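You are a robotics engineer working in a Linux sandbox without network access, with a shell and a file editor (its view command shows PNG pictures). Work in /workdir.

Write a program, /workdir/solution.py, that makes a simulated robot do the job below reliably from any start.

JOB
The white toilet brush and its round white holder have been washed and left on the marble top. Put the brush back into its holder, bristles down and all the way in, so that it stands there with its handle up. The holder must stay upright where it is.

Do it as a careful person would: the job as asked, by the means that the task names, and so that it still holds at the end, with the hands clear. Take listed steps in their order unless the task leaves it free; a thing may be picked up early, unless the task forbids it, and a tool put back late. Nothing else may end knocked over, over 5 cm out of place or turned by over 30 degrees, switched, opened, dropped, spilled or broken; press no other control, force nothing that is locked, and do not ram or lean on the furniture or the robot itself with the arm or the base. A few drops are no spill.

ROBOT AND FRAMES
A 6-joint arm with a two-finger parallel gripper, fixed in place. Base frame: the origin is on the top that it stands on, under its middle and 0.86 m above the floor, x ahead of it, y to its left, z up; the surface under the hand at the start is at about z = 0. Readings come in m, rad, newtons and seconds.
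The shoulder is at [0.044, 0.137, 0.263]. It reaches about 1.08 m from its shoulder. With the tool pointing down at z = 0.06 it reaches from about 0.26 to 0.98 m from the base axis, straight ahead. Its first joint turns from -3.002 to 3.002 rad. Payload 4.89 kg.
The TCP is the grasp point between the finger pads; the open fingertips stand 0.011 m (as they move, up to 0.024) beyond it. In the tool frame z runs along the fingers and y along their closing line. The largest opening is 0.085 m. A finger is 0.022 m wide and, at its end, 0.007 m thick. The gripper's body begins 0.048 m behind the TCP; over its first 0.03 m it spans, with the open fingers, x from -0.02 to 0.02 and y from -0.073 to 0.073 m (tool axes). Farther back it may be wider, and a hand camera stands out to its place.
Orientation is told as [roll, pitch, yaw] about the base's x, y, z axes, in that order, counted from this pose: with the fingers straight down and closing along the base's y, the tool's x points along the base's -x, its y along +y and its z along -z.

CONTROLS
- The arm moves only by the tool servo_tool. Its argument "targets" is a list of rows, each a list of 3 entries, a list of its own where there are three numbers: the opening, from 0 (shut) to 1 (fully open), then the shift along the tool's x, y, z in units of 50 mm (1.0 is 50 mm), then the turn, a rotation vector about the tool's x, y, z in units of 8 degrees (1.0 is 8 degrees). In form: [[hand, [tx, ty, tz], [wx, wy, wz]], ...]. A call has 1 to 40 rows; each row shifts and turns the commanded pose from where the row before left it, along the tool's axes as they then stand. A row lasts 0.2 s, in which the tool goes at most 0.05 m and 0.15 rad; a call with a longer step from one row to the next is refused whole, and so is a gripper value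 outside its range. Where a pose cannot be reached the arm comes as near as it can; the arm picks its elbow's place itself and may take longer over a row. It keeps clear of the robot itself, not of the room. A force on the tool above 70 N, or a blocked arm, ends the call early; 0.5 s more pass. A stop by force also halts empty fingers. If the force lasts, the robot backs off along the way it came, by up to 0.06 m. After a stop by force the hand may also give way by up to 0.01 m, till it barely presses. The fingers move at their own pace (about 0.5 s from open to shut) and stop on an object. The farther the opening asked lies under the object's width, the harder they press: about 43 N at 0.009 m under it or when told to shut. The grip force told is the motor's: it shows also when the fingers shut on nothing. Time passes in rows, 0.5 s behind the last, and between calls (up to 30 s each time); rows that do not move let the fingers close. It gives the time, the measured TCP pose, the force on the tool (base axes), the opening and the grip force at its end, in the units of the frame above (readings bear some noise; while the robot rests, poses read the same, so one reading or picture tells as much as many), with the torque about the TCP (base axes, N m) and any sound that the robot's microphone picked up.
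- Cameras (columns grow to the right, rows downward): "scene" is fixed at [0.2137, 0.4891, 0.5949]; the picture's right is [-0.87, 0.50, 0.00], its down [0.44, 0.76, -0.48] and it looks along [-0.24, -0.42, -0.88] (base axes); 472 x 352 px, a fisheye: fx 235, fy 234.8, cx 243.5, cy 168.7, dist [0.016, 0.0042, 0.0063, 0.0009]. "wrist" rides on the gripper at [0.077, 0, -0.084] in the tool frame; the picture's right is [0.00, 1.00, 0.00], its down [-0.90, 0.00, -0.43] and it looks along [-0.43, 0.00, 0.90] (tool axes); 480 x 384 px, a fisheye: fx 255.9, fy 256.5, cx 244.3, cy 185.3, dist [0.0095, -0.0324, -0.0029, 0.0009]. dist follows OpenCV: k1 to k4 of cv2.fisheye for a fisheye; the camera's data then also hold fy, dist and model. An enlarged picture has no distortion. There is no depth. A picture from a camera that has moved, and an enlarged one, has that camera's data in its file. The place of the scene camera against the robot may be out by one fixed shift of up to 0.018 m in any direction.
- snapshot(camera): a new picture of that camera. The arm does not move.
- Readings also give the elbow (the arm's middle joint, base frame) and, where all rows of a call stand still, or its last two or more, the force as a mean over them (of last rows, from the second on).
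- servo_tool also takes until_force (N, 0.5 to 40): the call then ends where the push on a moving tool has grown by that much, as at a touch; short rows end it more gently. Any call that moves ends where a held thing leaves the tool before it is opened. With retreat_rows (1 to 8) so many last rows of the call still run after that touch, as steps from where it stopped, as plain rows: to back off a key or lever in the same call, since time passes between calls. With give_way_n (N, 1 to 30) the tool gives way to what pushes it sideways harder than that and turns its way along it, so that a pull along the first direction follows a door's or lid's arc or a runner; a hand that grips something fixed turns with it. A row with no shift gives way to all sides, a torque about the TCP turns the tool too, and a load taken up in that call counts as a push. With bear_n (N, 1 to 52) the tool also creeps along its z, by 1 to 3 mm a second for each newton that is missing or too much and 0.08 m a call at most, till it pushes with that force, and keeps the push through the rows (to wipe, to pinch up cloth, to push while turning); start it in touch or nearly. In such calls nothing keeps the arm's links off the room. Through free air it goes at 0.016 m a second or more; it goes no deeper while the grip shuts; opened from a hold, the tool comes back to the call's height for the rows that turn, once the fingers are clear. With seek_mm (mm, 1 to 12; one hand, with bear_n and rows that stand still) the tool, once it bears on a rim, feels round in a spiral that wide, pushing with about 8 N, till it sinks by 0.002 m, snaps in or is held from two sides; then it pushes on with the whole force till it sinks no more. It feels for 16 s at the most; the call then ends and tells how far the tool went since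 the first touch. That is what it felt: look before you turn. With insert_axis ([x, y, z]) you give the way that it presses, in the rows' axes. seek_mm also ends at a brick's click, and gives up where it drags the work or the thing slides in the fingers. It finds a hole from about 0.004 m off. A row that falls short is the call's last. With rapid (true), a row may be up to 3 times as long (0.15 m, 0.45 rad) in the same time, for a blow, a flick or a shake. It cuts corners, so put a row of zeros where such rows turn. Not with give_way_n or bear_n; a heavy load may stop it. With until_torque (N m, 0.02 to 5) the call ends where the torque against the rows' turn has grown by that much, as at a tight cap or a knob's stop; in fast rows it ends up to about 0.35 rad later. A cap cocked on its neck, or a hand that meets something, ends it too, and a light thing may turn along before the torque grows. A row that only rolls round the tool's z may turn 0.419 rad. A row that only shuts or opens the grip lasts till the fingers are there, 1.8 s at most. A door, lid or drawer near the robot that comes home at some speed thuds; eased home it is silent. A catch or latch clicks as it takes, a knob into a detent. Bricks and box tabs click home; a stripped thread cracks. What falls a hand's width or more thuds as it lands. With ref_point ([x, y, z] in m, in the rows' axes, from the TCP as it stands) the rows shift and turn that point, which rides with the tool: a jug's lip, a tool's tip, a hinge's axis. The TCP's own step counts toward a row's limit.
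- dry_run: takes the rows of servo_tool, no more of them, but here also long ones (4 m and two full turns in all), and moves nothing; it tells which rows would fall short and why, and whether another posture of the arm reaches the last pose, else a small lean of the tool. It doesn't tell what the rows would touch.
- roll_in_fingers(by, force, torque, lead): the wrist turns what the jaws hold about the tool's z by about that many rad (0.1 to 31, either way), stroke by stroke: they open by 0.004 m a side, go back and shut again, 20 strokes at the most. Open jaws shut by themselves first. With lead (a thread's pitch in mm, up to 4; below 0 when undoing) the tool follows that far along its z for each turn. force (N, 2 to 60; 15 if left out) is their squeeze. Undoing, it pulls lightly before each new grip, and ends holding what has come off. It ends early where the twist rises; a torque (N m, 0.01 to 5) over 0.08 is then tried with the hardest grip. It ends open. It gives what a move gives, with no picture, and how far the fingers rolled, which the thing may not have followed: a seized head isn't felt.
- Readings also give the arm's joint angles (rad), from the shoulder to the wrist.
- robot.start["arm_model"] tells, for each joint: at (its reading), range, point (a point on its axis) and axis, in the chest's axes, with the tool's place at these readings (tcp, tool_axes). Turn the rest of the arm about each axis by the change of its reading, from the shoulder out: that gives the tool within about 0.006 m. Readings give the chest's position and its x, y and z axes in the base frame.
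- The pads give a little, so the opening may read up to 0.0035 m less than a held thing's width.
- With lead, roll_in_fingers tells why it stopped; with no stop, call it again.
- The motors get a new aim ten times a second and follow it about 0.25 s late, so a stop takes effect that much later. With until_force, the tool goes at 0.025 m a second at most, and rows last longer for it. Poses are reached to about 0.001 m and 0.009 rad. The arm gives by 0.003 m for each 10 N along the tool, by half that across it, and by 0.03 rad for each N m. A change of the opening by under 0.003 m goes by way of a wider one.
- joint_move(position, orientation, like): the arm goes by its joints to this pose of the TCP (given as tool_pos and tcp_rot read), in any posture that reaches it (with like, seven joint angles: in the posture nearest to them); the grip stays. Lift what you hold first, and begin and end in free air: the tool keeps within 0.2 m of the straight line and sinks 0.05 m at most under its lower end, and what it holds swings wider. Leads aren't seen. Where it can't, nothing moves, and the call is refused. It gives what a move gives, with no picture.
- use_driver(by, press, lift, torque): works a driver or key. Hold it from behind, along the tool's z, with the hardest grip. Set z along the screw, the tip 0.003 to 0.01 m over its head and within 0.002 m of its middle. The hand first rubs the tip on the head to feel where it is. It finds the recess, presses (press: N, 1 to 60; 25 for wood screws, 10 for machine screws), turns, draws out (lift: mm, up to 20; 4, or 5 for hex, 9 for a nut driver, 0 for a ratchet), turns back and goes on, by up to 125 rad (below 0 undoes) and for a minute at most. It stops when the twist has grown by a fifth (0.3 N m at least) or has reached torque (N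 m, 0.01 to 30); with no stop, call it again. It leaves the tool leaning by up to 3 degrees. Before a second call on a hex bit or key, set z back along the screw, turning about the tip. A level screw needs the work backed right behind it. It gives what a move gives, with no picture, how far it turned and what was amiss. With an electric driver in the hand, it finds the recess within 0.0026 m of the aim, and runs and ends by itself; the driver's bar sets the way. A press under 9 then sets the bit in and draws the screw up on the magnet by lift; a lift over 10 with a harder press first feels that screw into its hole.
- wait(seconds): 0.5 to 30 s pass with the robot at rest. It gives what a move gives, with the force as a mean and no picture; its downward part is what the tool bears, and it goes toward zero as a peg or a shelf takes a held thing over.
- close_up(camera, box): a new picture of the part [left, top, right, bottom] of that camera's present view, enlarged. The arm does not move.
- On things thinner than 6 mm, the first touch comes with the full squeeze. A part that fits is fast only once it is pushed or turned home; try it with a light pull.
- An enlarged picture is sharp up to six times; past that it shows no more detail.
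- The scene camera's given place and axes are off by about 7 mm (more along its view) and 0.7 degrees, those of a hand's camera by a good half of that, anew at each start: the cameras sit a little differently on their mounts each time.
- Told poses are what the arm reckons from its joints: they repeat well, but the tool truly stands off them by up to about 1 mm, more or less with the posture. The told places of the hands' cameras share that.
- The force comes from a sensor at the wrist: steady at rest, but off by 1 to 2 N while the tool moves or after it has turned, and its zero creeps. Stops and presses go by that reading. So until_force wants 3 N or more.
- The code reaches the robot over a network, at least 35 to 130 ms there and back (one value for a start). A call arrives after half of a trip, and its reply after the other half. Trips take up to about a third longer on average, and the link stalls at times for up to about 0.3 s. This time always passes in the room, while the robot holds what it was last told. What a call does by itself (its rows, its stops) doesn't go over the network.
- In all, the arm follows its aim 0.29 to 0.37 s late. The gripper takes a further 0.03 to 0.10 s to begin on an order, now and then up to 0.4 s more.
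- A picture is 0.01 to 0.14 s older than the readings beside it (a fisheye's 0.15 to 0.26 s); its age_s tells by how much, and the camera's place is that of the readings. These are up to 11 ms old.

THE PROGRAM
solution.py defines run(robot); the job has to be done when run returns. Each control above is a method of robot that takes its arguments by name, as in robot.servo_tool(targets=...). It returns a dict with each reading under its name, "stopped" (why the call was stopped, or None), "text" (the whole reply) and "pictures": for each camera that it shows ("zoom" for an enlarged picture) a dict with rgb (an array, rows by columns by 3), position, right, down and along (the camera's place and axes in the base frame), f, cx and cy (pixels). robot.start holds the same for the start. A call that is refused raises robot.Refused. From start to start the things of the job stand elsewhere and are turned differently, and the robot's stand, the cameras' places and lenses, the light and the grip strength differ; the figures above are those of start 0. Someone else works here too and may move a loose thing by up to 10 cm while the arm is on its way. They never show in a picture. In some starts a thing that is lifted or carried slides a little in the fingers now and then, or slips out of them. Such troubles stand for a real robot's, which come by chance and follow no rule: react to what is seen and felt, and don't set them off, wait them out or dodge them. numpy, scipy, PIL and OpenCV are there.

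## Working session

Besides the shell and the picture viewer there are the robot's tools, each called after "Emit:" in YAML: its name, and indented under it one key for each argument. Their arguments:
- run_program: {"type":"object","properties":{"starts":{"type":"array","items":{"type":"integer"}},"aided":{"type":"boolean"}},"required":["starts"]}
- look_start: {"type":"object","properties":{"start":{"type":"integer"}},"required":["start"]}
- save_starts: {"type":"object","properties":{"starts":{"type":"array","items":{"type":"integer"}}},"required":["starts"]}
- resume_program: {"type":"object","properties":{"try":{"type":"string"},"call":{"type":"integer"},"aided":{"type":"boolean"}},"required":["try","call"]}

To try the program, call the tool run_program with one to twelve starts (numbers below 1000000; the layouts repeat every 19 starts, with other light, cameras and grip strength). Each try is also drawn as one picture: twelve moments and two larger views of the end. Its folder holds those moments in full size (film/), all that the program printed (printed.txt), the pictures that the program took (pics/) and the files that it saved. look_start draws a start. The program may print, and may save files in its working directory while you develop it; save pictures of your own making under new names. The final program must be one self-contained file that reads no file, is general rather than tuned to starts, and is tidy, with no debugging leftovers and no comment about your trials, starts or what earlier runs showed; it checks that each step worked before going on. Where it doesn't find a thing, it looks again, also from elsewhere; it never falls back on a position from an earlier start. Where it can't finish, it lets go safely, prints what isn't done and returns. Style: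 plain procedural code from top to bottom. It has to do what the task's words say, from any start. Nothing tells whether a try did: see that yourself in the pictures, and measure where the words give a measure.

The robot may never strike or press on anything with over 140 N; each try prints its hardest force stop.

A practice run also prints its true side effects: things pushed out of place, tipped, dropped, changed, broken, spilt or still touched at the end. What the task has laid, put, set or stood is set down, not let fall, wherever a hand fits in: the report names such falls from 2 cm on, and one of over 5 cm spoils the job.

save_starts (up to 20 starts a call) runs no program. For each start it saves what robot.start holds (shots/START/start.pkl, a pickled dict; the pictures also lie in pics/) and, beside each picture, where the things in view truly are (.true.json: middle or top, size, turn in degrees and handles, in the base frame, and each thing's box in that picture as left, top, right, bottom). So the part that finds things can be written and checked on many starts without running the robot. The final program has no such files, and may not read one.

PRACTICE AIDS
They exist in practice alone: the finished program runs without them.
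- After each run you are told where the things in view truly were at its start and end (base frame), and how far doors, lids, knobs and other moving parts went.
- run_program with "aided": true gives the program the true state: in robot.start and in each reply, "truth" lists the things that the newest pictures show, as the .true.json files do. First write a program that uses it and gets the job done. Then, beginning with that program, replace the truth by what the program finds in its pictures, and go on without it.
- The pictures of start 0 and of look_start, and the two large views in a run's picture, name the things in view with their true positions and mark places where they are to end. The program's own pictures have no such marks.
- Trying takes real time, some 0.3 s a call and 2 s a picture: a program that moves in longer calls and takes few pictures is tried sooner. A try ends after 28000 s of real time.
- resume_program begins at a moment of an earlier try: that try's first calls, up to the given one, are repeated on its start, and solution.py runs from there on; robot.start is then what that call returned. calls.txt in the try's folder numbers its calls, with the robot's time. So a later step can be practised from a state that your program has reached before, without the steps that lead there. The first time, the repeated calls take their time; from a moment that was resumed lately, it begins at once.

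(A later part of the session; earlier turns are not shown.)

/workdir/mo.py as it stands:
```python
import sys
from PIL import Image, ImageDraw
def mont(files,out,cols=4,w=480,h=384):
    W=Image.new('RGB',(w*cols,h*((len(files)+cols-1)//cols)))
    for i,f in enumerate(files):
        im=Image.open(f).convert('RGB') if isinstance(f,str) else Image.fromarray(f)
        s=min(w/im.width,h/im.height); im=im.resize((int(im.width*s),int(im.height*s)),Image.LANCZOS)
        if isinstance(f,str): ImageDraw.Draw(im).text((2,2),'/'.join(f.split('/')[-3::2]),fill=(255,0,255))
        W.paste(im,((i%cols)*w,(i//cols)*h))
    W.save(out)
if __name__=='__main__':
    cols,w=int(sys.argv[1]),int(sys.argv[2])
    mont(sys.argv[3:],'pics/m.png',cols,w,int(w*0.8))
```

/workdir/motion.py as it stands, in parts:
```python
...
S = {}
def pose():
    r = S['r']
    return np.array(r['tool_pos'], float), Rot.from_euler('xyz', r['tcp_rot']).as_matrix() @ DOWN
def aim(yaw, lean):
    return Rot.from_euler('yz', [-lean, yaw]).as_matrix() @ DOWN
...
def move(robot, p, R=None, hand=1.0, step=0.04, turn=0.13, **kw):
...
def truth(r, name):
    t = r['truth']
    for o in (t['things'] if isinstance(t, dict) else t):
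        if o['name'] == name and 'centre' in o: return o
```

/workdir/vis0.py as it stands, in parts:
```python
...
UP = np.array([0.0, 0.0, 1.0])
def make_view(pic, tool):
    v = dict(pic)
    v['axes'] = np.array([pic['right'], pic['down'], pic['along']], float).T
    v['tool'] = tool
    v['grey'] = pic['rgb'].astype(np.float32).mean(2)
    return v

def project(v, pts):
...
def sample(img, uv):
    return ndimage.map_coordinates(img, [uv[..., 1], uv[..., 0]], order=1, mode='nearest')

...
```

Emit:
run_program:
  starts: [12,7,15]
  aided: true

```text
start 12: the program ran to its end; ended at 34 s after 20 calls; force stops 2, the hardest at 114 N; side effects: toilet brush brush is still touched; toilet brush brush does not stay where it was left; picture: runs/011_start12/film.png
truly, at the start (base frame, m): toilet brush middle [0.05, 0.839, 0.19], turned -160.0 degrees; toilet brush top [0.135, 0.458, 0.006], turned 15.0 degrees; toilet brush holder middle [0.135, 0.458, 0.068], turned 15.0 degrees; body butter jar middle [0.47, 0.42, 0.625], turned -90.0 degrees; sponge middle [0.22, 0.33, 0.016]
truly, at the end (base frame, m): toilet brush middle [0.136, 0.457, 0.198], turned -179.0 degrees; toilet brush top [0.136, 0.457, 0.006], turned 16.0 degrees; toilet brush holder middle [0.136, 0.457, 0.068], turned 16.0 degrees; sponge middle [0.22, 0.33, 0.016]; bathroom spray trigger middle [0.488, 0.494, 0.225], turned to -0.0 degrees (shut 0.0, open 20.0); bud vase middle [0.38, 0.35, 0.075], turned -90.0 degrees; toothbrush middle [0.395, 0.54, 0.008], turned -87.0 degrees; plastic cup middle [0.24, 0.2, 0.05], turned -90.0 degrees; glass spray trigger middle [0.479, 0.64, 0.225], turned to -0.0 degrees (shut 0.0, open 20.0); squeegee middle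 [0.27, 0.75, 0.012], turned -90.0 degrees; bathroom spray middle [0.5, 0.46, 0.135], turned -70.0 degrees; glass spray middle [0.5, 0.61, 0.135], turned -55.0 degrees
truly, parts that move: glass spray trigger turns from 0 (shut) to 20 (open) degrees: -0 at the start, -0 to -0 on the way, -0 at the end; bathroom spray trigger turns from 0 (shut) to 20 (open) degrees: -0 at the start, -0 to -0 on the way, -0 at the end; soap dispenser pump slides from 0 (shut) to 13 (open) mm: -0 at the start, -0 to -0 on the way, -0 at the end
low 0.0147 (array([-0.   , -0.   , -0.059]), 0)
carry 0.0147 (array([ 0.   ,  0.   , -0.059]), 0)
up 0.0147 (array([-0.  , -0.  , -0.06]), 0)
over 0.0147 (array([ 0.   ,  0.001, -0.059]), 0)
move [0.135 0.458 0.25 ] err [0.0004 0.0009 0.0136] stopped in row 9: the force on the tool changed by as much as was aske 28.6 [-0.1, -0.9, 1.9] 0.0147
in 0.0147 (array([-0.  ,  0.  , -0.06]), 0)
move [0.135 0.459 0.264] err [0.0088 0.0211 0.0005] stopped in row 1: the force on the tool passed its limit at 90 N (the  33.0 [5.0, 16.3, -2.4] 0.0845
move [0.061 0.425 0.27 ] err [ 0.0683  0.0661 -0.0028] stopped in row 3: the force on the tool passed its limit at 114 N (the 34.0 [16.5, 9.5, 10.9] 0.0835
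end (array([0.136, 0.457, 0.198]), 0)

start 7: the program ran to its end; ended at 24 s after 20 calls; force stops 0; side effects: toilet brush was pushed out of place; toilet brush brush is still touched; picture: runs/011_start7/film.png
truly, at the start (base frame, m): toilet brush middle [0.523, 0.453, 0.19], turned 153.0 degrees; toilet brush top [0.361, 0.388, 0.006], turned -25.0 degrees; toilet brush holder middle [0.361, 0.388, 0.068], turned -25.0 degrees; squeegee middle [0.721, 0.339, 0.012], turned -135.0 degrees; sponge middle [0.389, 0.078, 0.016]
truly, at the end (base frame, m): toilet brush middle [0.31, 0.366, 0.318], turned 156.0 degrees; toilet brush holder middle [0.401, 0.403, 0.068], turned 19.0 degrees
truly, parts that move: glass spray trigger turns from 0 (shut) to 20 (open) degrees: -0 at the start, -0 to -0 on the way, -0 at the end
low 0.0147 (array([-0.001, -0.001, -0.06 ]), 0)
carry 0.0147 (array([ 0.   , -0.001, -0.06 ]), 1)
up 0.0147 (array([-0.001, -0.   , -0.059]), 1)
over 0.0147 (array([-0.   , -0.   , -0.059]), 1)
move [0.361 0.388 0.25 ] err [-3.000e-04 -1.000e-04  1.345e-01] stopped in row 3: the force on the tool changed by as much as was aske 20.0 [-0.4, -0.4, -0.2] 0.0147
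in 0.0147 (array([-0.001,  0.   , -0.06 ]), 1)
move [0.262 0.378 0.384] err [0.0691 0.0075 0.0001] None 24.0 [0.0, -0.3, -0.2] 0.0851
end (array([0.31 , 0.366, 0.318]), 15)

start 15: the program ran to its end; ended at 34 s after 20 calls; force stops 1, the hardest at 103 N; side effects: toilet brush was pushed out of place; picture: runs/011_start15/film.png
truly, at the start (base frame, m): toilet brush middle [0.036, 0.799, 0.19], turned -147.0 degrees; bathroom spray trigger middle [0.487, 0.494, 0.225], turned to -0.0 degrees (shut 0.0, open 20.0); sponge middle [0.22, 0.33, 0.016]; bud vase middle [0.38, 0.35, 0.075], turned -90.0 degrees; bathroom spray middle [0.5, 0.46, 0.135], turned -70.0 degrees; toilet brush holder middle [-0.006, 0.461, 0.068], turned 46.0 degrees; plastic cup middle [0.24, 0.2, 0.05], turned -90.0 degrees; body butter jar middle [0.47, 0.42, 0.625], turned -90.0 degrees; toothbrush middle [0.395, 0.54, 0.008], turned -87.0 degrees; glass spray middle [0.5, 0.61, 0.135], turned -55.0 degrees; soap dispenser pump middle [0.4, 0.13, 0.158], slid to -0.0 (shut 0.0, open 0.013); lid middle [0.47, 0.42, 0.648], turned -90.0 degrees; mouthwash bottle middle [0.51, 0.24, 0.107], turned -90.0 degrees; body lotion pump bottle middle [0.49, 0.55, 0.689], turned -90.0 degrees; squeegee middle [0.27, 0.75, 0.012], turned -90.0 degrees
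truly, at the end (base frame, m): toilet brush middle [-0.01, 0.466, 0.19], turned -154.0 degrees; toilet brush holder middle [-0.042, 0.318, 0.068], turned 32.0 degrees; sponge middle [0.22, 0.33, 0.016]
truly, parts that move: bathroom spray trigger turns from 0 (shut) to 20 (open) degrees: -0 at the start, -0 to -0 on the way, -0 at the end; soap dispenser pump slides from 0 (shut) to 13 (open) mm: -0 at the start, -0 to -0 on the way, -0 at the end
move [-0.018  0.715  0.25 ] err [-0.0012  0.0073  0.0535] stopped in row 6: the arm was blocked (forearm on something outside);  9.8 [-0.6, 3.0, -1.4] 0.0851
low 0.0147 (array([ 0.   , -0.001, -0.061]), 0)
carry 0.0147 (array([-0.   , -0.   , -0.061]), 0)
up 0.0147 (array([-0.001, -0.001, -0.061]), 0)
over 0.0147 (array([-0.001, -0.001, -0.061]), 0)
move [-0.006  0.461  0.25 ] err [-0.0028  0.0045  0.0539] stopped in row 8: the arm was blocked (forearm on something outside);  29.4 [0.2, -0.8, -1.7] 0.0147
in 0.0147 (array([-0.   , -0.001, -0.061]), 0)
move [-0.009  0.466  0.304] err [0.0011 0.0035 0.002 ] None 32.7 [4.8, 4.6, 3.1] 0.0845
move [-0.069  0.39   0.308] err [0.0475 0.0674 0.0138] stopped in row 3: the force on the tool passed its limit at 103 N (the 34.1 [7.9, 3.0, 5.0] 0.0845
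end (array([-0.01 ,  0.466,  0.19 ]), 0)
```

```bash
cd /workdir; cat motion.py > solution.py; cat >> solution.py <<'E'
def run(robot):
    S['r'] = robot.start
    B, H = 'toilet brush', 'toilet brush holder'
    Z = np.array([0, 0, 1.0])
    out = open('out.txt', 'w')
    def tr():
        r = robot.snapshot(camera='wrist')
        return np.array(truth(r, B)['centre']), truth(r, B)['tilt'], np.array(truth(r, H)['centre'])
    b = np.array(truth(robot.start, B)['centre']); h = np.array(truth(robot.start, H)['centre'])
    p, R = pose()
    move(robot, [p[0], p[1], 0.45])
    az = np.arctan2(b[1], b[0] - 0.06)
    R = aim(az, 0.1)
    g = b + 0.152 * Z
    move(robot, g - 0.1 * R[:, 2], R); move(robot, g, R); move(robot, g, R, hand=0)
    r = move(robot, g + 0.165 * Z, R, hand=0, step=0.015)
    R = aim(az - 1.57, 0.1)
    t = h * [1, 1, 0]
    move(robot, t + 0.51 * Z, R, hand=0); move(robot, t + 0.51 * Z, R, hand=0)
    rng = np.random.default_rng(1)
    for mode in ('bear2', 'bear4', 'seek'):
      for off in (0.0015, 0.0015, 0.003, 0.003, 0.004):
        a = rng.uniform(0, 6.28)
        t = h * [1, 1, 0] + off * np.array([np.cos(a), np.sin(a), 0])
        move(robot, pose()[0] * [1, 1, 0] + 0.37 * Z, R, hand=0)
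        move(robot, t + 0.365 * Z, R, hand=0)
        r = move(robot, t + 0.34 * Z, R, hand=0, until_force=3, step=0.002)
        z0 = pose()[0][2]
        Q = pose()[1]
        if mode == 'seek':
            S['r'] = r = robot.servo_tool(targets=[[0, [0, 0, 0], [0, 0, 0]]] * 5, bear_n=5, seek_mm=7, insert_axis=(Q.T @ -Z).tolist())
        else:
            k = np.sqrt(np.arange(41) / 40)
            pts = 0.005 * k[:, None] * np.c_[np.cos(k * 25), np.sin(k * 25), 0 * k]
            rows = [[0, (Q.T @ d / 0.05).tolist(), [0, 0, 0]] for d in np.diff(pts, axis=0)]
            for i in range(0, 40, 8):
                if pose()[0][2] < 0.352: break
                S['r'] = r = robot.servo_tool(targets=rows[i:i + 8], bear_n=int(mode[-1]))
                print('    ', (pose()[0] - t).round(4), r['ft_force'], file=out)
        b, tilt, h1 = tr()
        print(mode, off, z0, pose()[0][2], r['ft_force'], r['clock'], str(r['stopped'])[:130] if mode=='seek' else '', 'brush', (b - h1 * [1, 1, 0]).round(3), tilt, 'holder', (h1 - h).round(3), file=out); out.flush()
        if mode=='seek': print(r['text'].split('\n')[-1][:300], file=out)
        h = h1
    move(robot, pose()[0], R, hand=1)
    move(robot, pose()[0] - 0.08 * R[:, 2], R, hand=1)
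E
sed -i "s/^    if r\['stopped'\] or np.linalg.norm(q-p)>0.003: print.*//" solution.py
```

```text
(no output)
```

Emit:
run_program:
  starts: [10]
  aided: true

```text
start 10: the program ran to its end; ended at 265 s after 114 calls; force stops 0; side effects: none; picture: runs/012_start10/film.png
truly, at the start (base frame, m): toilet brush middle [0.502, 0.512, 0.19], turned -119.0 degrees; toilet brush top [0.349, 0.4, 0.006], turned 129.0 degrees; toilet brush holder middle [0.349, 0.4, 0.068], turned 129.0 degrees
truly, at the end (base frame, m): toilet brush middle [0.347, 0.405, 0.198], turned 151.0 degrees; toilet brush holder middle [0.347, 0.404, 0.068], turned 132.0 degrees
```

```bash
cd /workdir; cat runs/012_start10/out.txt
```

```text
     [ 0.0006 -0.0023  0.3565] [-1.0, 0.4, -0.4]
     [-2.300e-03 -1.000e-04  3.522e-01] [0.6, 0.0, -1.9]
     [0.0041 0.0016 0.3507] [-1.8, -1.3, 2.5]
bear2 0.0015 0.3564 0.3507 [-1.8, -1.3, 2.5] 26.0  brush [0.001 0.001 0.199] 0 holder [0.001 0.    0.   ]
     [ 0.0006 -0.0019  0.356 ] [-1.4, 1.3, 2.8]
     [-2.50e-03 -1.00e-04  3.56e-01] [0.2, 0.3, -0.6]
     [0.0033 0.0015 0.3566] [-1.4, -1.1, 0.1]
     [-0.003  -0.0014  0.3538] [-0.4, 0.9, -1.2]
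     [ 0.0052 -0.0013  0.3513] [-2.3, -0.7, 0.6]
bear2 0.0015 0.3562 0.3513 [-2.3, -0.7, 0.6] 42.3  brush [ 0.003 -0.001  0.199] 1 holder [0.001 0.    0.   ]
     [ 3.000e-04 -2.400e-03  3.562e-01] [-0.9, 0.3, 0.1]
     [-0.0034 -0.0004  0.3558] [-0.4, -0.4, 0.0]
     [0.0031 0.0016 0.3564] [-1.8, -1.5, 3.1]
     [-0.0035 -0.0017  0.3562] [0.1, 0.7, -0.7]
     [ 0.005  -0.0015  0.3519] [-1.9, -0.2, -0.7]
bear2 0.003 0.3567 0.3519 [-1.9, -0.2, -0.7] 58.4  brush [0.003 0.    0.2  ] 1 holder [0.002 0.001 0.001]
     [-3.000e-04 -1.700e-03  3.567e-01] [0.0, 0.8, -0.4]
     [-3.400e-03  2.000e-04  3.562e-01] [0.7, 1.7, 1.8]
     [0.0033 0.0022 0.3562] [-0.4, -1.0, -0.9]
     [-0.0042 -0.001   0.3552] [-0.4, 0.0, -1.6]
     [ 0.0046 -0.0007  0.3513] [-1.8, -0.4, -0.4]
bear2 0.003 0.3566 0.3513 [-1.8, -0.4, -0.4] 74.7  brush [ 0.003 -0.001  0.199] 1 holder [0.001 0.    0.   ]
     [-2.000e-04 -2.300e-03  3.558e-01] [-1.1, 1.0, 0.2]
     [-2.800e-03 -1.000e-04  3.562e-01] [0.3, 0.9, 0.1]
     [0.0035 0.0015 0.3565] [-1.9, -1.0, 1.2]
     [-0.004  -0.0014  0.3566] [0.2, 0.7, -0.2]
     [ 0.0052 -0.0006  0.356 ] [-0.8, -0.5, -0.6]
bear2 0.004 0.3563 0.356 [-0.8, -0.5, -0.6] 90.9  brush [0.005 0.002 0.204] 0 holder [-0.001  0.001 -0.001]
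     [-2.000e-04 -1.700e-03  3.562e-01] [0.0, 1.2, 2.2]
     [-2.700e-03  1.000e-04  3.507e-01] [1.2, -0.1, 2.5]
bear4 0.0015 0.3564 0.3507 [1.2, -0.1, 2.5] 99.8  brush [-0.002  0.     0.199] 1 holder [-0.001  0.001  0.   ]
     [ 3.000e-04 -2.300e-03  3.561e-01] [-0.4, 0.6, 2.7]
     [-0.0024  0.      0.3558] [1.2, 1.3, 2.8]
     [0.0038 0.0011 0.3563] [0.2, -1.6, 0.6]
     [-0.0035 -0.0011  0.3559] [1.0, 1.3, 2.4]
     [ 0.0055 -0.0011  0.3561] [-0.4, -0.4, 0.2]
bear4 0.0015 0.3561 0.3561 [-0.4, -0.4, 0.2] 115.9  brush [ 0.007 -0.002  0.204] 0 holder [-0.001 -0.001  0.   ]
     [ 3.000e-04 -1.700e-03  3.563e-01] [-0.5, 1.5, 2.4]
     [-2.000e-03 -3.000e-04  3.563e-01] [0.6, 0.2, 4.3]
     [0.0032 0.0018 0.3545] [-0.2, -0.7, -2.1]
     [-0.0034 -0.0012  0.3509] [1.2, 1.6, 2.1]
bear4 0.003 0.3565 0.3509 [1.2, 1.6, 2.1] 129.8  brush [-0.002 -0.001  0.199] 1 holder [-0.002  0.002  0.   ]
     [ 0.0012 -0.0025  0.3518] [-0.1, 1.5, -0.6]
bear4 0.003 0.3559 0.3518 [-0.1, 1.5, -0.6] 136.5  brush [ 0.    -0.001  0.2  ] 0 holder [-0.002 -0.002  0.   ]
     [ 0.0007 -0.0019  0.3563] [-0.6, 1.0, 2.7]
     [-2.500e-03 -2.000e-04  3.559e-01] [1.4, 1.3, 2.4]
     [0.0036 0.0011 0.3563] [-0.3, -1.4, 2.8]
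     [-0.0041 -0.0011  0.3558] [1.3, 1.0, 2.2]
     [ 0.0055 -0.0013  0.3513] [-1.7, -1.1, 2.9]
bear4 0.004 0.3565 0.3513 [-1.7, -1.1, 2.9] 152.5  brush [ 0.004 -0.001  0.199] 1 holder [0.002 0.    0.001]
seek 0.0015 0.3559 0.3547 [-1.4, -0.9, 3.7] 174.2 None brush [0.001 0.    0.203] 2 holder [ 0.     0.001 -0.001]
chest axes: [[1.0, 0.0, 0.0], [0.0, 1.0, 0.0001], [0.0, -0.0001, 1.0]]
seek 0.0015 0.3559 0.3541 [1.5, -0.1, 3.0] 196.5 None brush [ 0.    -0.001  0.202] 3 holder [-0.002  0.001  0.001]
chest axes: [[1.0, 0.0, 0.0], [0.0, 1.0, 0.0], [0.0, 0.0, 1.0]]
seek 0.003 0.356 0.3543 [-0.1, 1.6, -2.0] 218.1 None brush [ 0.    -0.001  0.203] 1 holder [ 0.     0.    -0.001]
chest axes: [[1.0, 0.0, 0.0], [0.0, 1.0, 0.0], [0.0, 0.0, 1.0]]
seek 0.003 0.3561 0.3503 [-0.5, -0.6, 0.9] 239.7 stopped in row 5: it sank and bears again, or is held from two sides; the commanded pose is now the measured one brush [-0.001  0.001  0.199] 0 holder [0. 0. 0.]
stopped in row 5: it sank and bears again, or is held from two sides; the commanded pose is now the measured one
seek 0.004 0.3564 0.3552 [-1.4, -0.8, 3.1] 261.3 None brush [0.002 0.002 0.203] 2 holder [0.    0.004 0.001]
chest axes: [[1.0, 0.0, 0.0], [0.0, 1.0, 0.0], [0.0, 0.0, 1.0]]
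```

```bash
cd /workdir; python - <<'E'
s=open('solution.py').read()
i=s.index("    for mode in ('bear2'")
s=s[:i]+'''    for tilt_, back, fwd in ((0.035, 0.002, 0.002), (0.05, 0.002, 0.002)):
      for off in (0.001, 0.001, 0.002, 0.002, 0.002, 0.002, 0.003, 0.003):
        a = rng.uniform(0, 6.28)
        t = h * [1, 1, 0] + off * np.array([np.cos(a), np.sin(a), 0])
        y = R[:, 1]
        def at(d, z, til):
            Q = Rot.from_rotvec(np.cross(Z, y) * til).as_matrix()
            return t + d * y + (z - 0.22) * Z + Q @ (0.22 * Z), Q @ R
        move(robot, pose()[0] * [1, 1, 0] + 0.37 * Z, R, hand=0)
        move(robot, *at(-back, 0.363, tilt_), hand=0, turn=0.02)
        r = move(robot, *at(-back, 0.34, tilt_), hand=0, until_force=3, step=0.002)
        z0 = pose()[0][2]
        r = move(robot, *at(fwd, z0, tilt_), hand=0, bear_n=3, step=0.0004)
        z1 = pose()[0][2]
        r = move(robot, *at(fwd, z1, 0), hand=0, bear_n=3, turn=0.005)
        b, tilt, h1 = tr()
        print(tilt_, off, round((t - h) @ y / off, 1), z0, z1, pose()[0][2], r['ft_force'], r['clock'], 'brush', (b - h1 * [1, 1, 0]).round(3), tilt, 'holder', (h1 - h).round(3), file=out); out.flush()
        h = h1
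    move(robot, pose()[0], R, hand=1)
    move(robot, pose()[0] - 0.08 * R[:, 2], R, hand=1)
'''
open('solution.py','w').write(s)
E
```

```text
(no output)
```

Emit:
run_program:
  starts: [10]
  aided: true

```text
start 10: the program ran to its end; ended at 178 s after 105 calls; force stops 0; side effects: none; picture: runs/013_start10/film.png
truly, at the start (base frame, m): toilet brush middle [0.502, 0.512, 0.19], turned -119.0 degrees; toilet brush top [0.349, 0.4, 0.006], turned 129.0 degrees; toilet brush holder middle [0.349, 0.4, 0.068], turned 129.0 degrees
truly, at the end (base frame, m): toilet brush middle [0.351, 0.399, 0.198], turned 151.0 degrees; toilet brush holder middle [0.352, 0.399, 0.068], turned 132.0 degrees
```

```bash
cd /workdir; cat runs/013_start10/out.txt; cat > show.py <<'E'
import sys,pickle,glob
from mo import mont
cols,w=int(sys.argv[1]),int(sys.argv[2]); tags=sys.argv[3].split(',')
ims=[]
for d in sys.argv[4:]:
    for e in pickle.load(open(d+'/log.pkl','rb')):
        if e['tag'] in tags or tags==['all']: ims.append(e['pic']['rgb'])
        if e['tag']+'z' in tags and 'zoom' in e: ims.append(e['zoom']['rgb'])
mont(ims,'pics/m.png',cols,w,int(w*0.8))
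E
python show.py 5 384 survey,c1z,c3z,c2z,b0,b0z,b1z,prez,atz,liftz,near,hoverz,halfz,offz,endz runs/008_start16
```

```text
0.035 0.001 -0.7 0.3557 0.3553 0.3565 [0.1, -1.3, 1.4] 24.9 brush [0.    0.    0.204] 0 holder [0.    0.001 0.   ]
0.035 0.001 0.4 0.3567 0.3543 0.3509 [-0.6, -0.9, -0.3] 34.7 brush [0.001 0.001 0.199] 1 holder [0.001 0.    0.   ]
0.035 0.002 1.0 0.3576 0.358 0.3565 [-0.3, 0.2, 0.2] 44.4 brush [0.004 0.004 0.204] 0 holder [-0.001  0.     0.   ]
0.035 0.002 0.4 0.3571 0.3574 0.3562 [-0.4, -0.7, 0.4] 53.9 brush [0.002 0.    0.204] 0 holder [0.001 0.    0.   ]
0.035 0.002 0.5 0.3557 0.3556 0.3509 [-1.2, -1.3, 3.0] 63.7 brush [0.001 0.002 0.199] 0 holder [0. 0. 0.]
0.035 0.002 -0.2 0.3563 0.3548 0.3507 [-0.2, -0.7, 0.4] 73.0 brush [0.    0.001 0.199] 0 holder [0. 0. 0.]
0.035 0.003 -0.4 0.3572 0.3573 0.3565 [-1.0, -0.5, 2.5] 82.3 brush [ 0.003 -0.003  0.204] 1 holder [0. 0. 0.]
0.035 0.003 -0.1 0.3566 0.3558 0.3508 [0.3, -0.5, 0.5] 91.6 brush [0.    0.002 0.199] 0 holder [0. 0. 0.]
0.05 0.001 -0.9 0.3564 0.356 0.3531 [0.0, 1.0, -1.4] 102.5 brush [0.    0.    0.201] 0 holder [0. 0. 0.]
0.05 0.001 0.8 0.3572 0.3571 0.3562 [-1.0, 0.0, 3.2] 112.7 brush [0.001 0.    0.204] 1 holder [ 0.002 -0.001  0.   ]
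0.05 0.002 -0.7 0.3572 0.3575 0.3566 [0.0, 0.1, 0.1] 122.8 brush [ 0.001 -0.002  0.204] 0 holder [0. 0. 0.]
0.05 0.002 -0.8 0.3561 0.3549 0.3558 [-1.0, 0.5, 1.8] 132.9 brush [0.    0.    0.204] 1 holder [0. 0. 0.]
0.05 0.002 0.4 0.3553 0.3535 0.3512 [-1.1, -1.1, 2.2] 143.7 brush [0.001 0.002 0.199] 1 holder [0. 0. 0.]
0.05 0.002 -0.6 0.3566 0.3564 0.3563 [-0.2, -0.1, 1.2] 154.4 brush [ 0.001 -0.002  0.204] 1 holder [ 0.001 -0.001  0.   ]
0.05 0.003 0.5 0.3553 0.3533 0.3509 [-0.1, -1.3, 2.7] 164.6 brush [0.    0.002 0.199] 0 holder [0.    0.001 0.   ]
0.05 0.003 -0.4 0.3553 0.3531 0.3508 [-1.3, -0.4, 0.8] 175.2 brush [0.    0.001 0.199] 0 holder [-0.001  0.     0.   ]
```

View /workdir/pics/m.png

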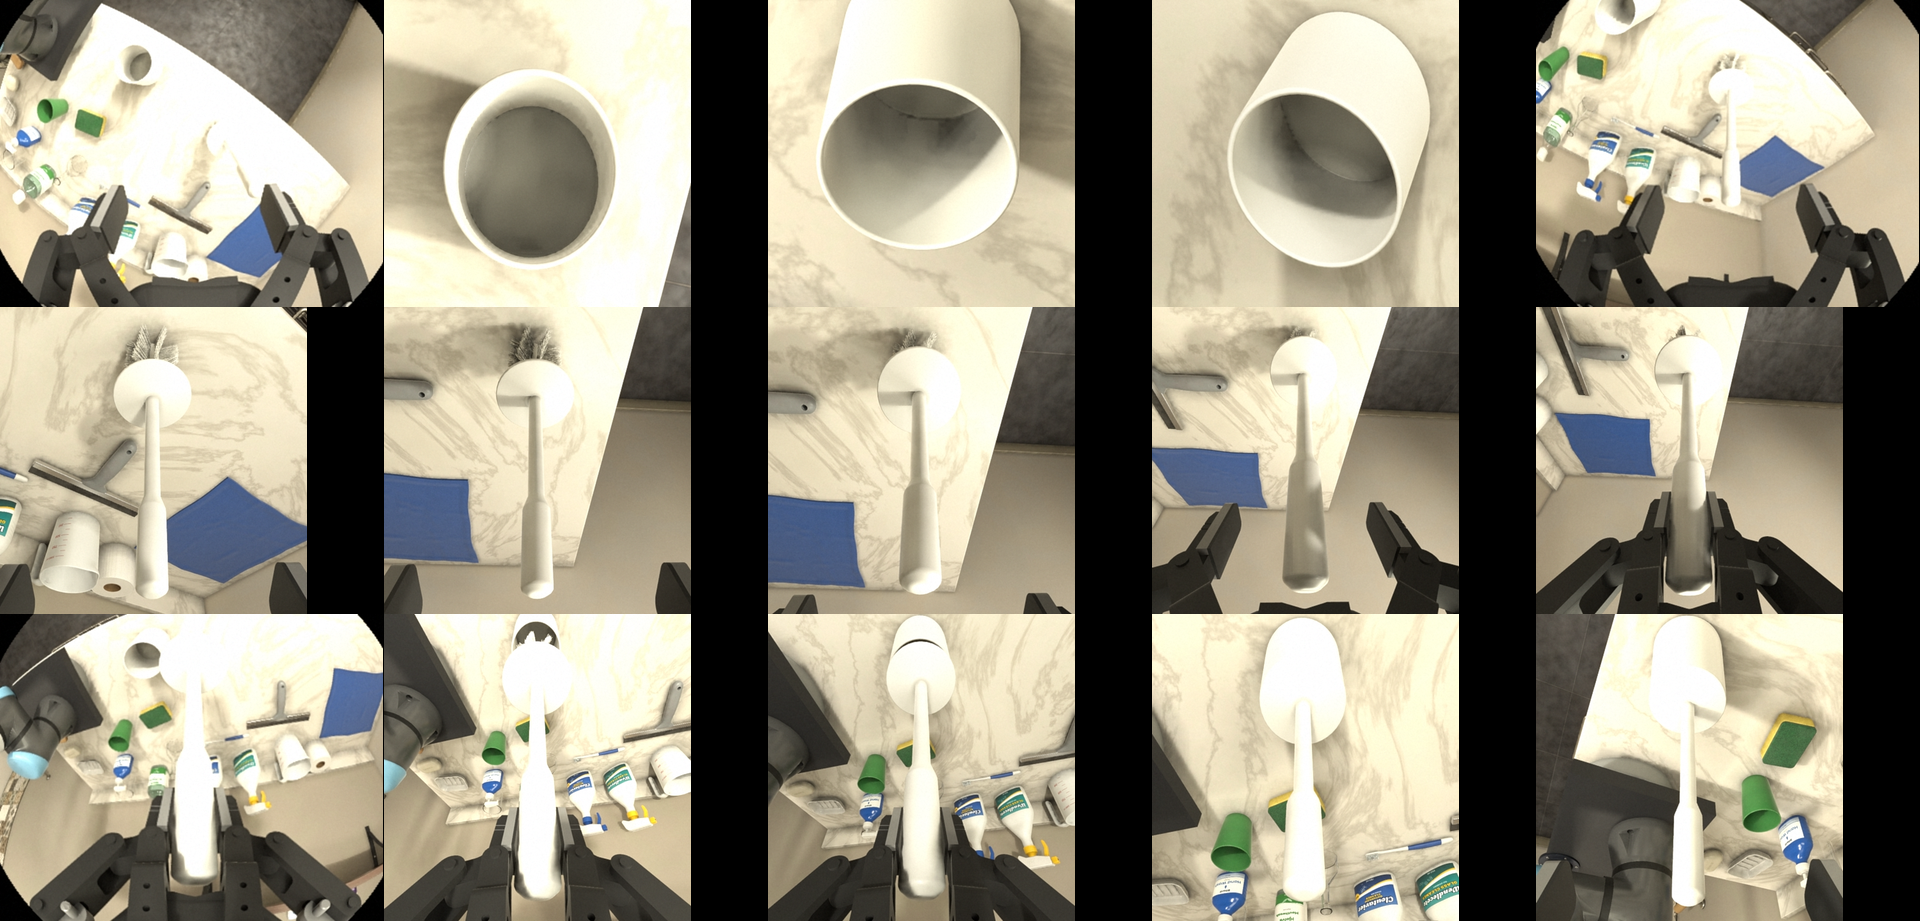

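```bash
cd /workdir; cat > vis1.py <<'E'
from vis0 import *
from scipy.optimize import least_squares
from scipy.spatial.transform import Rotation as Rot
def unit(a): return a / (np.linalg.norm(a, axis=-1, keepdims=True) + 1e-12)
def flat(a): return np.stack([np.cos(a), np.sin(a), np.zeros_like(a)], -1)
def corrected(v, fix):
    return dict(v, position=v['position'] + v['axes'] @ fix[:3], axes=v['axes'] @ Rot.from_rotvec(fix[3:]).as_matrix())
def rim_outline(eye, xy, R=0.0485, z=0.1335, rho=0.0015):
    out = flat(np.arange(60) * np.pi / 30)
    ring = np.r_[xy, z] + R * out
    m = unit(np.cross(np.cross(UP, out), eye - ring))
    return np.vstack([ring + rho * m, ring - rho * m]), np.vstack([m, -m])
def trace(v, pts, nrm, reach, signed):
    uv, ok = project(v, pts)
    d = (project(v, pts + 0.001 * nrm)[0] - uv) / 0.001
    t = np.arange(-reach, reach + 1e-6, 0.0001)
    at = uv[:, None] + t[None, :, None] * d[:, None]
    if 'soft' not in v: v['soft'] = cv2.GaussianBlur(v['grey'], (0, 0), 0.8)
    e = unit(d)[:, None]
    g = sample(v['soft'], at - e) - sample(v['soft'], at + e)
    if not signed: g = np.abs(g)
    k = g.argmax(1)
    best = g.max(1)
    good = ok & (k > 0) & (k < len(t) - 1) & (best > 3)
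    return at[np.arange(len(k)), k], d / (d ** 2).sum(1, keepdims=True), good * np.minimum(best / 10, 1)
def fit(views, model, x, sigma, reaches, signed=True):
    x0 = x = np.array(x, float)
    for reach in reaches:
        found = [trace(*model(v, x), reach, signed) for v in views]
        def miss(x):
            out = []
            for v, (e, n, w) in zip(views, found):
                u, pts, _ = model(v, x)
                out.append(((project(u, pts)[0] - e) * n).sum(1))
            return np.concatenate(out)
        w = np.concatenate([f[2] for f in found])
        s = max(reach / 4, 0.0003)
        for _ in range(5):
            r = miss(x)
            J = np.array([(miss(x + 1e-5 * d) - r) / 1e-5 for d in np.eye(len(x))]).T
            k = w / (1 + (r / s) ** 2) ** 2 / 0.002 ** 2
            x = x - np.linalg.solve(J.T * k @ J + np.diag(1 / np.square(sigma)), J.T * k @ r + (x - x0) / np.square(sigma))
    r = miss(x)
    return x, (w * (np.abs(r) < 0.0006)).reshape(len(views), -1).mean(1), r, w
E
cat > t2.py <<'E'
from vis1 import *
import pickle,glob,time
np.set_printoptions(suppress=True,linewidth=200,precision=2)
FIX={}
for d in sorted(glob.glob('runs/008_*')):
    L={e['tag']:e for e in pickle.load(open(d+'/log.pkl','rb'))}
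    if 'c2' not in L: continue
    h=np.array(L['c1']['truth']['toilet brush holder']['centre'][:2])
    V=[make_view(L[t]['zoom'],L[t]['pose']) for t in ('c1','c3','c2')]
    single=[fit([v],lambda v,x:(v,*rim_outline(v['position'],x[:2],z=x[2])),np.r_[h,0.1335],[.05,.05,.01],[0.01,0.005,0.003,0.0015,0.001]) for v in V]
    print(d[9:],V[0]['grey'].shape,[((s[0]-np.r_[h,.1335])*1000).round(1).tolist() for s in single],np.array([s[1][0] for s in single]))
    def model(v,x):
        u=corrected(v,x[:6]); return (u,*rim_outline(u['position'],x[6:8],*x[8:]))
    x,q,r,w=fit(V,model,np.r_[np.zeros(6),h,0.0485,0.1335,0.0015],[.004]*3+[.007]*3+[.05,.05,.001,.001,.001],[0.01,0.005,0.003,0.0015,0.001])
    print('    fix',x[:6]*1000,'err',(x[6:8]-h)*1000,x[8:]*1000,q)
    FIX[d]=x[:6]
pickle.dump(FIX,open('fix.pkl','wb'))
E
time python t2.py
```

```text
start1 (480, 480) [[-0.1, 7.9, -0.3], [2.9, -8.5, -0.4], [6.3, -3.3, -0.5]] [0.15 0.22 0.2 ]
    fix [ 0.64 -1.81 -4.88  3.94 -0.12 -1.79] err [-0.27 -0.81] [ 45.55 133.25   1.08] [0.98 0.89 0.9 ]
start11 (480, 480) [[-2.3, 5.4, -0.3], [8.2, -1.4, 0.1], [4.9, 2.5, -0.2]] [0.18 0.19 0.23]
    fix [-3.06  1.52 -6.48  0.57 -4.79 -0.83] err [0.17 0.16] [ 45.15 133.2    1.08] [0.88 0.86 0.67]
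start12 (480, 480) [[2.3, 3.7, -0.4], [-2.1, -6.3, -0.0], [2.9, -6.4, -0.4]] [0.15 0.21 0.23]
    fix [ 1.54  0.05 -5.89  2.22  0.97 -0.17] err [-3.18 -1.17] [ 45.34 133.22   1.05] [0.81 0.71 0.61]
start13 (480, 480) [[1.4, 4.4, -0.1], [1.1, -2.7, -0.5], [1.5, 7.3, -0.1]] [0.17 0.14 0.17]
    fix [-0.71  0.94 -4.51 -0.24 -1.54 -1.51] err [-1.84  1.59] [ 45.39 133.16   1.29] [0.6  0.67 0.44]
start14 (480, 480) [[1.4, -4.5, -0.3], [-2.5, -3.4, -0.4], [-5.1, 0.6, -0.2]] [0.1  0.15 0.09]
    fix [ 1.22  1.14 -3.53 -0.87  1.14 -0.1 ] err [-2.43 -1.98] [ 46.05 133.22   1.26] [0.71 0.78 0.47]
start15 (480, 480) [[-7.3, 3.3, -0.4], [8.2, -4.6, -0.5], [1.9, 2.9, -0.5]] [0.17 0.23 0.23]
    fix [-4.05 -0.78 -4.33  2.18 -5.2  -1.54] err [-1.05 -2.38] [ 46.22 133.28   1.13] [0.9  0.91 0.17]
start16 (480, 480) [[5.7, 4.9, -0.3], [0.5, -4.8, -1.0], [5.3, -5.5, -0.1]] [0.18 0.18 0.14]
    fix [ 2.65  0.5  -4.41 -0.34  2.45  0.82] err [ 0.32 -0.21] [ 45.66 133.21   1.2 ] [0.67 0.63 0.67]
start17 (480, 480) [[2.2, -3.4, -0.3], [-1.1, -1.0, -1.1], [-2.8, -1.3, -0.7]] [0.11 0.21 0.23]
    fix [ 0.91  2.18 -3.76 -2.1   0.78  2.22] err [-0.47  1.02] [ 46.45 133.27   1.13] [0.31 0.35 0.34]
start18 (480, 480) [[5.2, -1.4, -0.2], [-5.4, -3.7, -3.2], [-2.7, -6.0, -0.3]] [0.09 0.26 0.21]
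    fix [ 2.56  0.42 -4.02 -0.23  2.17  0.  ] err [-1.46  0.41] [ 45.94 133.24   1.19] [0.58 0.68 0.58]
start28 (480, 480) [[-2.2, -2.3, -0.3], [-5.5, 5.4, -0.9], [-7.0, 1.0, -0.4]] [0.11 0.24 0.22]
    fix [ 2.41  1.38 -3.54 -0.09  2.94  1.68] err [-0.75  2.95] [ 46.12 133.2    1.12] [0.97 0.44 0.43]
start6 (480, 480) [[4.1, -0.5, -0.5], [1.9, -1.1, -0.1], [0.8, -2.8, -0.2]] [0.12 0.21 0.19]
    fix [ 0.41  2.89 -5.17 -1.97 -0.46 -1.18] err [ 0.64 -0.74] [ 45.31 133.18   1.13] [0.86 0.9  0.67]
real	0m4.740s
user	0m4.333s
sys	0m0.341s
```

```bash
cd /workdir; sed -i 's/R=0.0485, z=0.1335, rho=0.0015/R=0.0450, z=0.134, rho=0.0011/; s/\/ 0.002 \*\* 2/\/ 0.0007 ** 2/' vis1.py; sed -i 's/0.0485,0.1335,0.0015\]/0.045,0.134,0.0011]/; s/\[.05,.05,.001,.001,.001\]/[.05,.05,.003,.001,.001]/; s/\[.05,.05,.01\]/[.05,.05,.03]/' t2.py; python t2.py
```

```text
start1 (480, 480) [[-0.5, 4.7, -0.0], [0.7, -4.1, 2.1], [4.7, 0.6, 1.7]] [0.99 0.88 0.93]
    fix [ 1.29 -1.76 -3.3   4.58 -1.46 -2.93] err [-0.25 -0.24] [ 45.18 134.22   1.06] [0.99 0.89 0.93]
start11 (480, 480) [[-5.0, 1.7, -6.6], [6.4, -2.3, -7.3], [5.8, 4.7, -8.0]] [0.88 0.88 0.92]
    fix [-2.62  1.16 -6.89 -1.17 -7.3   2.89] err [-0.17  0.42] [ 44.85 134.31   1.1 ] [0.88 0.88 0.91]
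start12 (480, 480) [[-1.0, 1.7, -5.5], [-4.9, -5.0, -2.9], [2.3, -3.9, -4.4]] [0.86 0.77 0.91]
    fix [ 2.37  2.04 -6.37  5.36 -0.98 -0.29] err [-3.34 -1.02] [ 45.01 134.45   1.05] [0.86 0.75 0.89]
start13 (480, 480) [[-2.3, 3.3, -3.2], [-0.7, -0.8, -3.5], [1.6, 0.4, -5.4]] [0.59 0.68 0.63]
    fix [-0.64  0.15 -2.51 -0.87 -2.79  1.11] err [-1.55  2.18] [ 44.82 134.05   1.28] [0.62 0.7  0.64]
start14 (480, 480) [[-0.5, -2.4, 2.7], [-1.9, 1.6, 3.4], [-3.2, -0.9, 1.5]] [0.93 0.78 0.86]
    fix [ 1.53  0.7   3.17  2.56  1.43 -4.19] err [-0.93 -0.88] [ 44.96 134.01   1.15] [0.93 0.77 0.87]
start15 (480, 480) [[-7.6, 0.9, 4.5], [5.3, 1.8, 6.2], [-1.2, 6.7, 2.4]] [0.94 0.91 0.95]
    fix [-3.53 -3.    6.5   4.38 -4.24 -9.92] err [-0.53  0.34] [ 44.66 134.     1.1 ] [0.94 0.9  0.95]
start16 (480, 480) [[3.7, 2.2, 0.9], [-2.4, -2.1, -0.7], [2.8, -3.2, -0.4]] [0.66 0.78 0.87]
    fix [ 2.46 -1.01 -3.61 -3.34  1.77  3.52] err [0.18 0.26] [ 45.17 134.19   1.21] [0.67 0.8  0.86]
start17 (480, 480) [[-0.4, -1.7, 0.0], [-0.4, 2.4, -1.6], [-1.6, 2.3, -0.9]] [0.83 0.8  0.93]
    fix [  1.91   0.66   2.28  -1.2    2.23 -10.93] err [1.01 0.16] [ 44.81 133.91   1.06] [0.83 0.74 0.93]
start18 (480, 480) [[2.6, 0.1, 1.2], [-3.6, 2.3, 1.7], [-2.7, -1.4, 2.1]] [0.89 0.89 0.94]
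    fix [ 1.15 -1.4   2.16 -0.05  4.27  2.85] err [-0.27  1.71] [ 44.8  133.83   1.14] [0.89 0.9  0.98]
start28 (480, 480) [[0.3, -0.8, 3.9], [-1.1, 6.2, 0.2], [-3.6, 3.1, -0.5]] [0.97 0.78 0.95]
    fix [ 4.45 -3.5   1.89 -6.81 -0.72 -5.34] err [0.39 2.39] [ 44.87 134.25   1.1 ] [0.97 0.82 0.93]
start6 (480, 480) [[0.7, -1.8, -4.4], [0.5, -0.4, -5.7], [2.1, -0.4, -7.5]] [0.85 0.89 0.96]
    fix [ 2.03  3.24 -4.22 -1.19 -3.46 -4.23] err [ 0.7  -0.21] [ 44.94 134.4    1.09] [0.86 0.89 0.96]
```

```bash
cd /workdir; cat >> vis1.py <<'E'
P0 = np.array([0.045, 0.130, 0.0015, 0.008, 0.008, 0.280, 0.292, 0.0125, 0.0125, 0.008, 0.376, 0.0045])
def brush_outline(eye, foot, axis, P=P0):
    dR, dz, drho, s0, s1, zs, zg, g0, g1, tR, tz, trho = P
    high = (eye - foot) @ axis
    near = eye - foot - high * axis
    far = np.linalg.norm(near); near = near / far
    side = np.cross(axis, near)
    pts, nrm = [], []
    for z0, r0, z1, r1, n in ((0.145, s0, zs, s1, 16), (zs, s1, zg, g0, 4), (zg, g0, 0.372, g1, 16)):
        k = (np.arange(n) + 0.5) / n
        z, r = z0 + k * (z1 - z0), r0 + k * (r1 - r0)
        slope = (r1 - r0) / (z1 - z0)
        c = np.clip((r + slope * (high - z)) / far, -0.95, 0.95)[:, None]
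        for s in (1, -1):
            out = c * near + s * np.sqrt(1 - c * c) * side
            pts.append(foot + z[:, None] * axis + r[:, None] * out)
            nrm.append(unit(out - slope * axis))
    for R, z, rho, a in ((dR, dz, drho, np.linspace(-2.8, 2.8, 48)), (tR, tz, trho, np.pi + np.linspace(-1.3, 1.3, 14))):
        out = np.cos(a)[:, None] * near + np.sin(a)[:, None] * side
        ring = foot + z * axis + R * out
        m = unit(np.cross(np.cross(axis, out), eye - ring))
        m *= np.sign((m * out).sum(1, keepdims=True))
        pts.append(ring + rho * m); nrm.append(m)
    return np.vstack(pts), np.vstack(nrm)
def draw(v, pts, col=(255, 0, 0), im=None, k=2):
    if im is None: im = cv2.resize(v['rgb'], None, fx=k, fy=k, interpolation=cv2.INTER_CUBIC)
    for q in project(v, pts)[0]: cv2.circle(im, tuple(((q + 0.5) * k * 16 - 8).astype(int).tolist()), 16, col, -1, cv2.LINE_AA, 4)
    return im
E
cat > t3.py <<'E'
from vis1 import *
import pickle,glob,time
from mo import mont
np.set_printoptions(suppress=True,linewidth=200,precision=1)
FIX=pickle.load(open('fix.pkl','rb')); ims=[]; PS=[]
for d in FIX:
    L={e['tag']:e for e in pickle.load(open(d+'/log.pkl','rb'))}
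    b=np.array(L['b1']['truth']['toilet brush']['centre'][:2]); h=np.array(L['c1']['truth']['toilet brush holder']['centre'][:2])
    V=[dict(corrected(make_view(L[t]['zoom'],L[t]['pose']),FIX[d]),tag=t) for t in ('b0','b1','pre','at')]
    def model(v,x):
        u=corrected(v,x[:6]); return (u,*brush_outline(u['position'],np.r_[x[6:8],0],UP,x[8:]))
    x,q,r,w=fit(V,model,np.r_[np.zeros(6),b,P0],[.001]*3+[.002]*3+[.05,.05]+[.002]*12,[0.006,0.005,0.003,0.0015,0.001],False)
    print(d[9:],x[:6]*1000,'err',(x[6:8]-b)*1000,x[8:]*1000,q, 'moved',[round(np.abs(L[t]['zoom']['along']-L[t]['pic']['along']).max()*1000,1) for t in ('c1','c2','c3')])
    PS.append(x[8:])
    if d.endswith('start1'):
        for v in V[::3]:
            u,p,_=model(v,x); ims.append(draw(u,p)[:,280:680])
print(np.median(PS,0)*1000)
from PIL import Image
Image.fromarray(np.hstack(ims)).save('pics/m.png')
E
python t3.py
```

```text
start1 [-0.4  0.2 -0.  -0.2  1.6 -0.4] err [0.2 0.2] [ 44.9 128.2   1.6   7.6   7.4 280.8 292.1  12.   12.1   6.9 376.1   3.7] [0.9 0.8 0.8 0.5] moved [np.float64(0.1), np.float64(0.1), np.float64(0.1)]
start11 [ 1.6  0.2 -0.3 -1.  -1.2 -2.6] err [0.3 0.7] [ 44.6 128.6   1.5   7.4   7.5 280.2 292.3  12.   12.    6.4 375.7   3.3] [0.8 0.7 0.6 0.7] moved [np.float64(0.3), np.float64(0.2), np.float64(0.2)]
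start12 [ 0.4  0.5  0.  -0.6  1.7 -0.8] err [-2.7 -0. ] [ 44.8 128.3   1.3   7.4   7.3 280.5 292.1  12.   11.8   6.7 375.6   3.4] [0.8 0.3 0.6 0.5] moved [np.float64(0.2), np.float64(0.1), np.float64(0.2)]
start13 [ 1.9  0.2  0.  -1.1 -3.1 -2.8] err [-0.1  0. ] [ 45.  127.6   1.5   7.6   7.2 280.8 292.6  11.9  11.8   7.4 376.3   4.7] [0.7 0.4 0.6 0.6] moved [np.float64(1.3), np.float64(0.1), np.float64(0.1)]
start14 [ 0.3  0.4  0.6 -0.9 -2.3 -0.2] err [0.7 0.1] [ 45.  127.9   1.6   7.7   7.5 280.8 292.4  12.1  12.1   7.4 377.5   5.8] [0.7 0.6 0.7 0.6] moved [np.float64(0.1), np.float64(0.1), np.float64(0.2)]
start15 [ 1.5  0.3 -0.2 -0.9 -1.1  1.1] err [-1.3  0.7] [ 44.6 127.4   1.4   7.4   7.3 280.9 292.6  11.9  11.8   8.1 375.7   4.3] [0.8 0.6 0.7 0.6] moved [np.float64(0.2), np.float64(0.1), np.float64(0.1)]
start16 [-0.8  0.4  0.  -0.4  2.8  0.8] err [-0.4  1.9] [ 44.9 129.    1.6   7.7   7.3 280.8 291.9  12.   12.1   7.8 375.    3.6] [0.8 0.6 0.7 0.5] moved [np.float64(0.0), np.float64(0.0), np.float64(0.1)]
start17 [-1.9  0.9  1.  -1.2  2.5  2.9] err [0.6 3.9] [ 44.6 128.3   1.1   7.6   7.3 280.4 292.2  11.6  11.9   7.8 376.8   5.2] [0.7 0.3 0.7 0.6] moved [np.float64(0.4), np.float64(0.1), np.float64(0.1)]
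start18 [-0.4  0.2  0.4 -0.2  3.3  0.6] err [0.1 2.4] [ 44.4 129.3   1.4   7.6   7.4 280.7 291.9  12.   11.7   8.1 376.9   5.4] [0.8 0.3 0.7 0.8] moved [np.float64(0.2), np.float64(0.2), np.float64(0.2)]
start28 [ 0.7  0.9  0.6 -0.6 -3.2 -3.5] err [0.8 1.1] [ 44.9 128.6   1.    7.5   7.4 280.5 292.2  11.9  12.    6.2 375.7   3.5] [0.8 0.9 0.8 0.8] moved [np.float64(0.2), np.float64(0.1), np.float64(0.1)]
start6 [ 0.7  0.3  0.4 -0.5 -0.1 -0.2] err [0.  1.1] [ 44.4 128.8   1.6   7.5   7.4 280.6 292.4  12.   11.9   5.8 376.2   3.7] [0.8 0.9 0.7 0.6] moved [np.float64(0.2), np.float64(0.1), np.float64(0.1)]
[ 44.8 128.3   1.5   7.6   7.4 280.7 292.2  12.   11.9   7.4 376.1   3.7]
```

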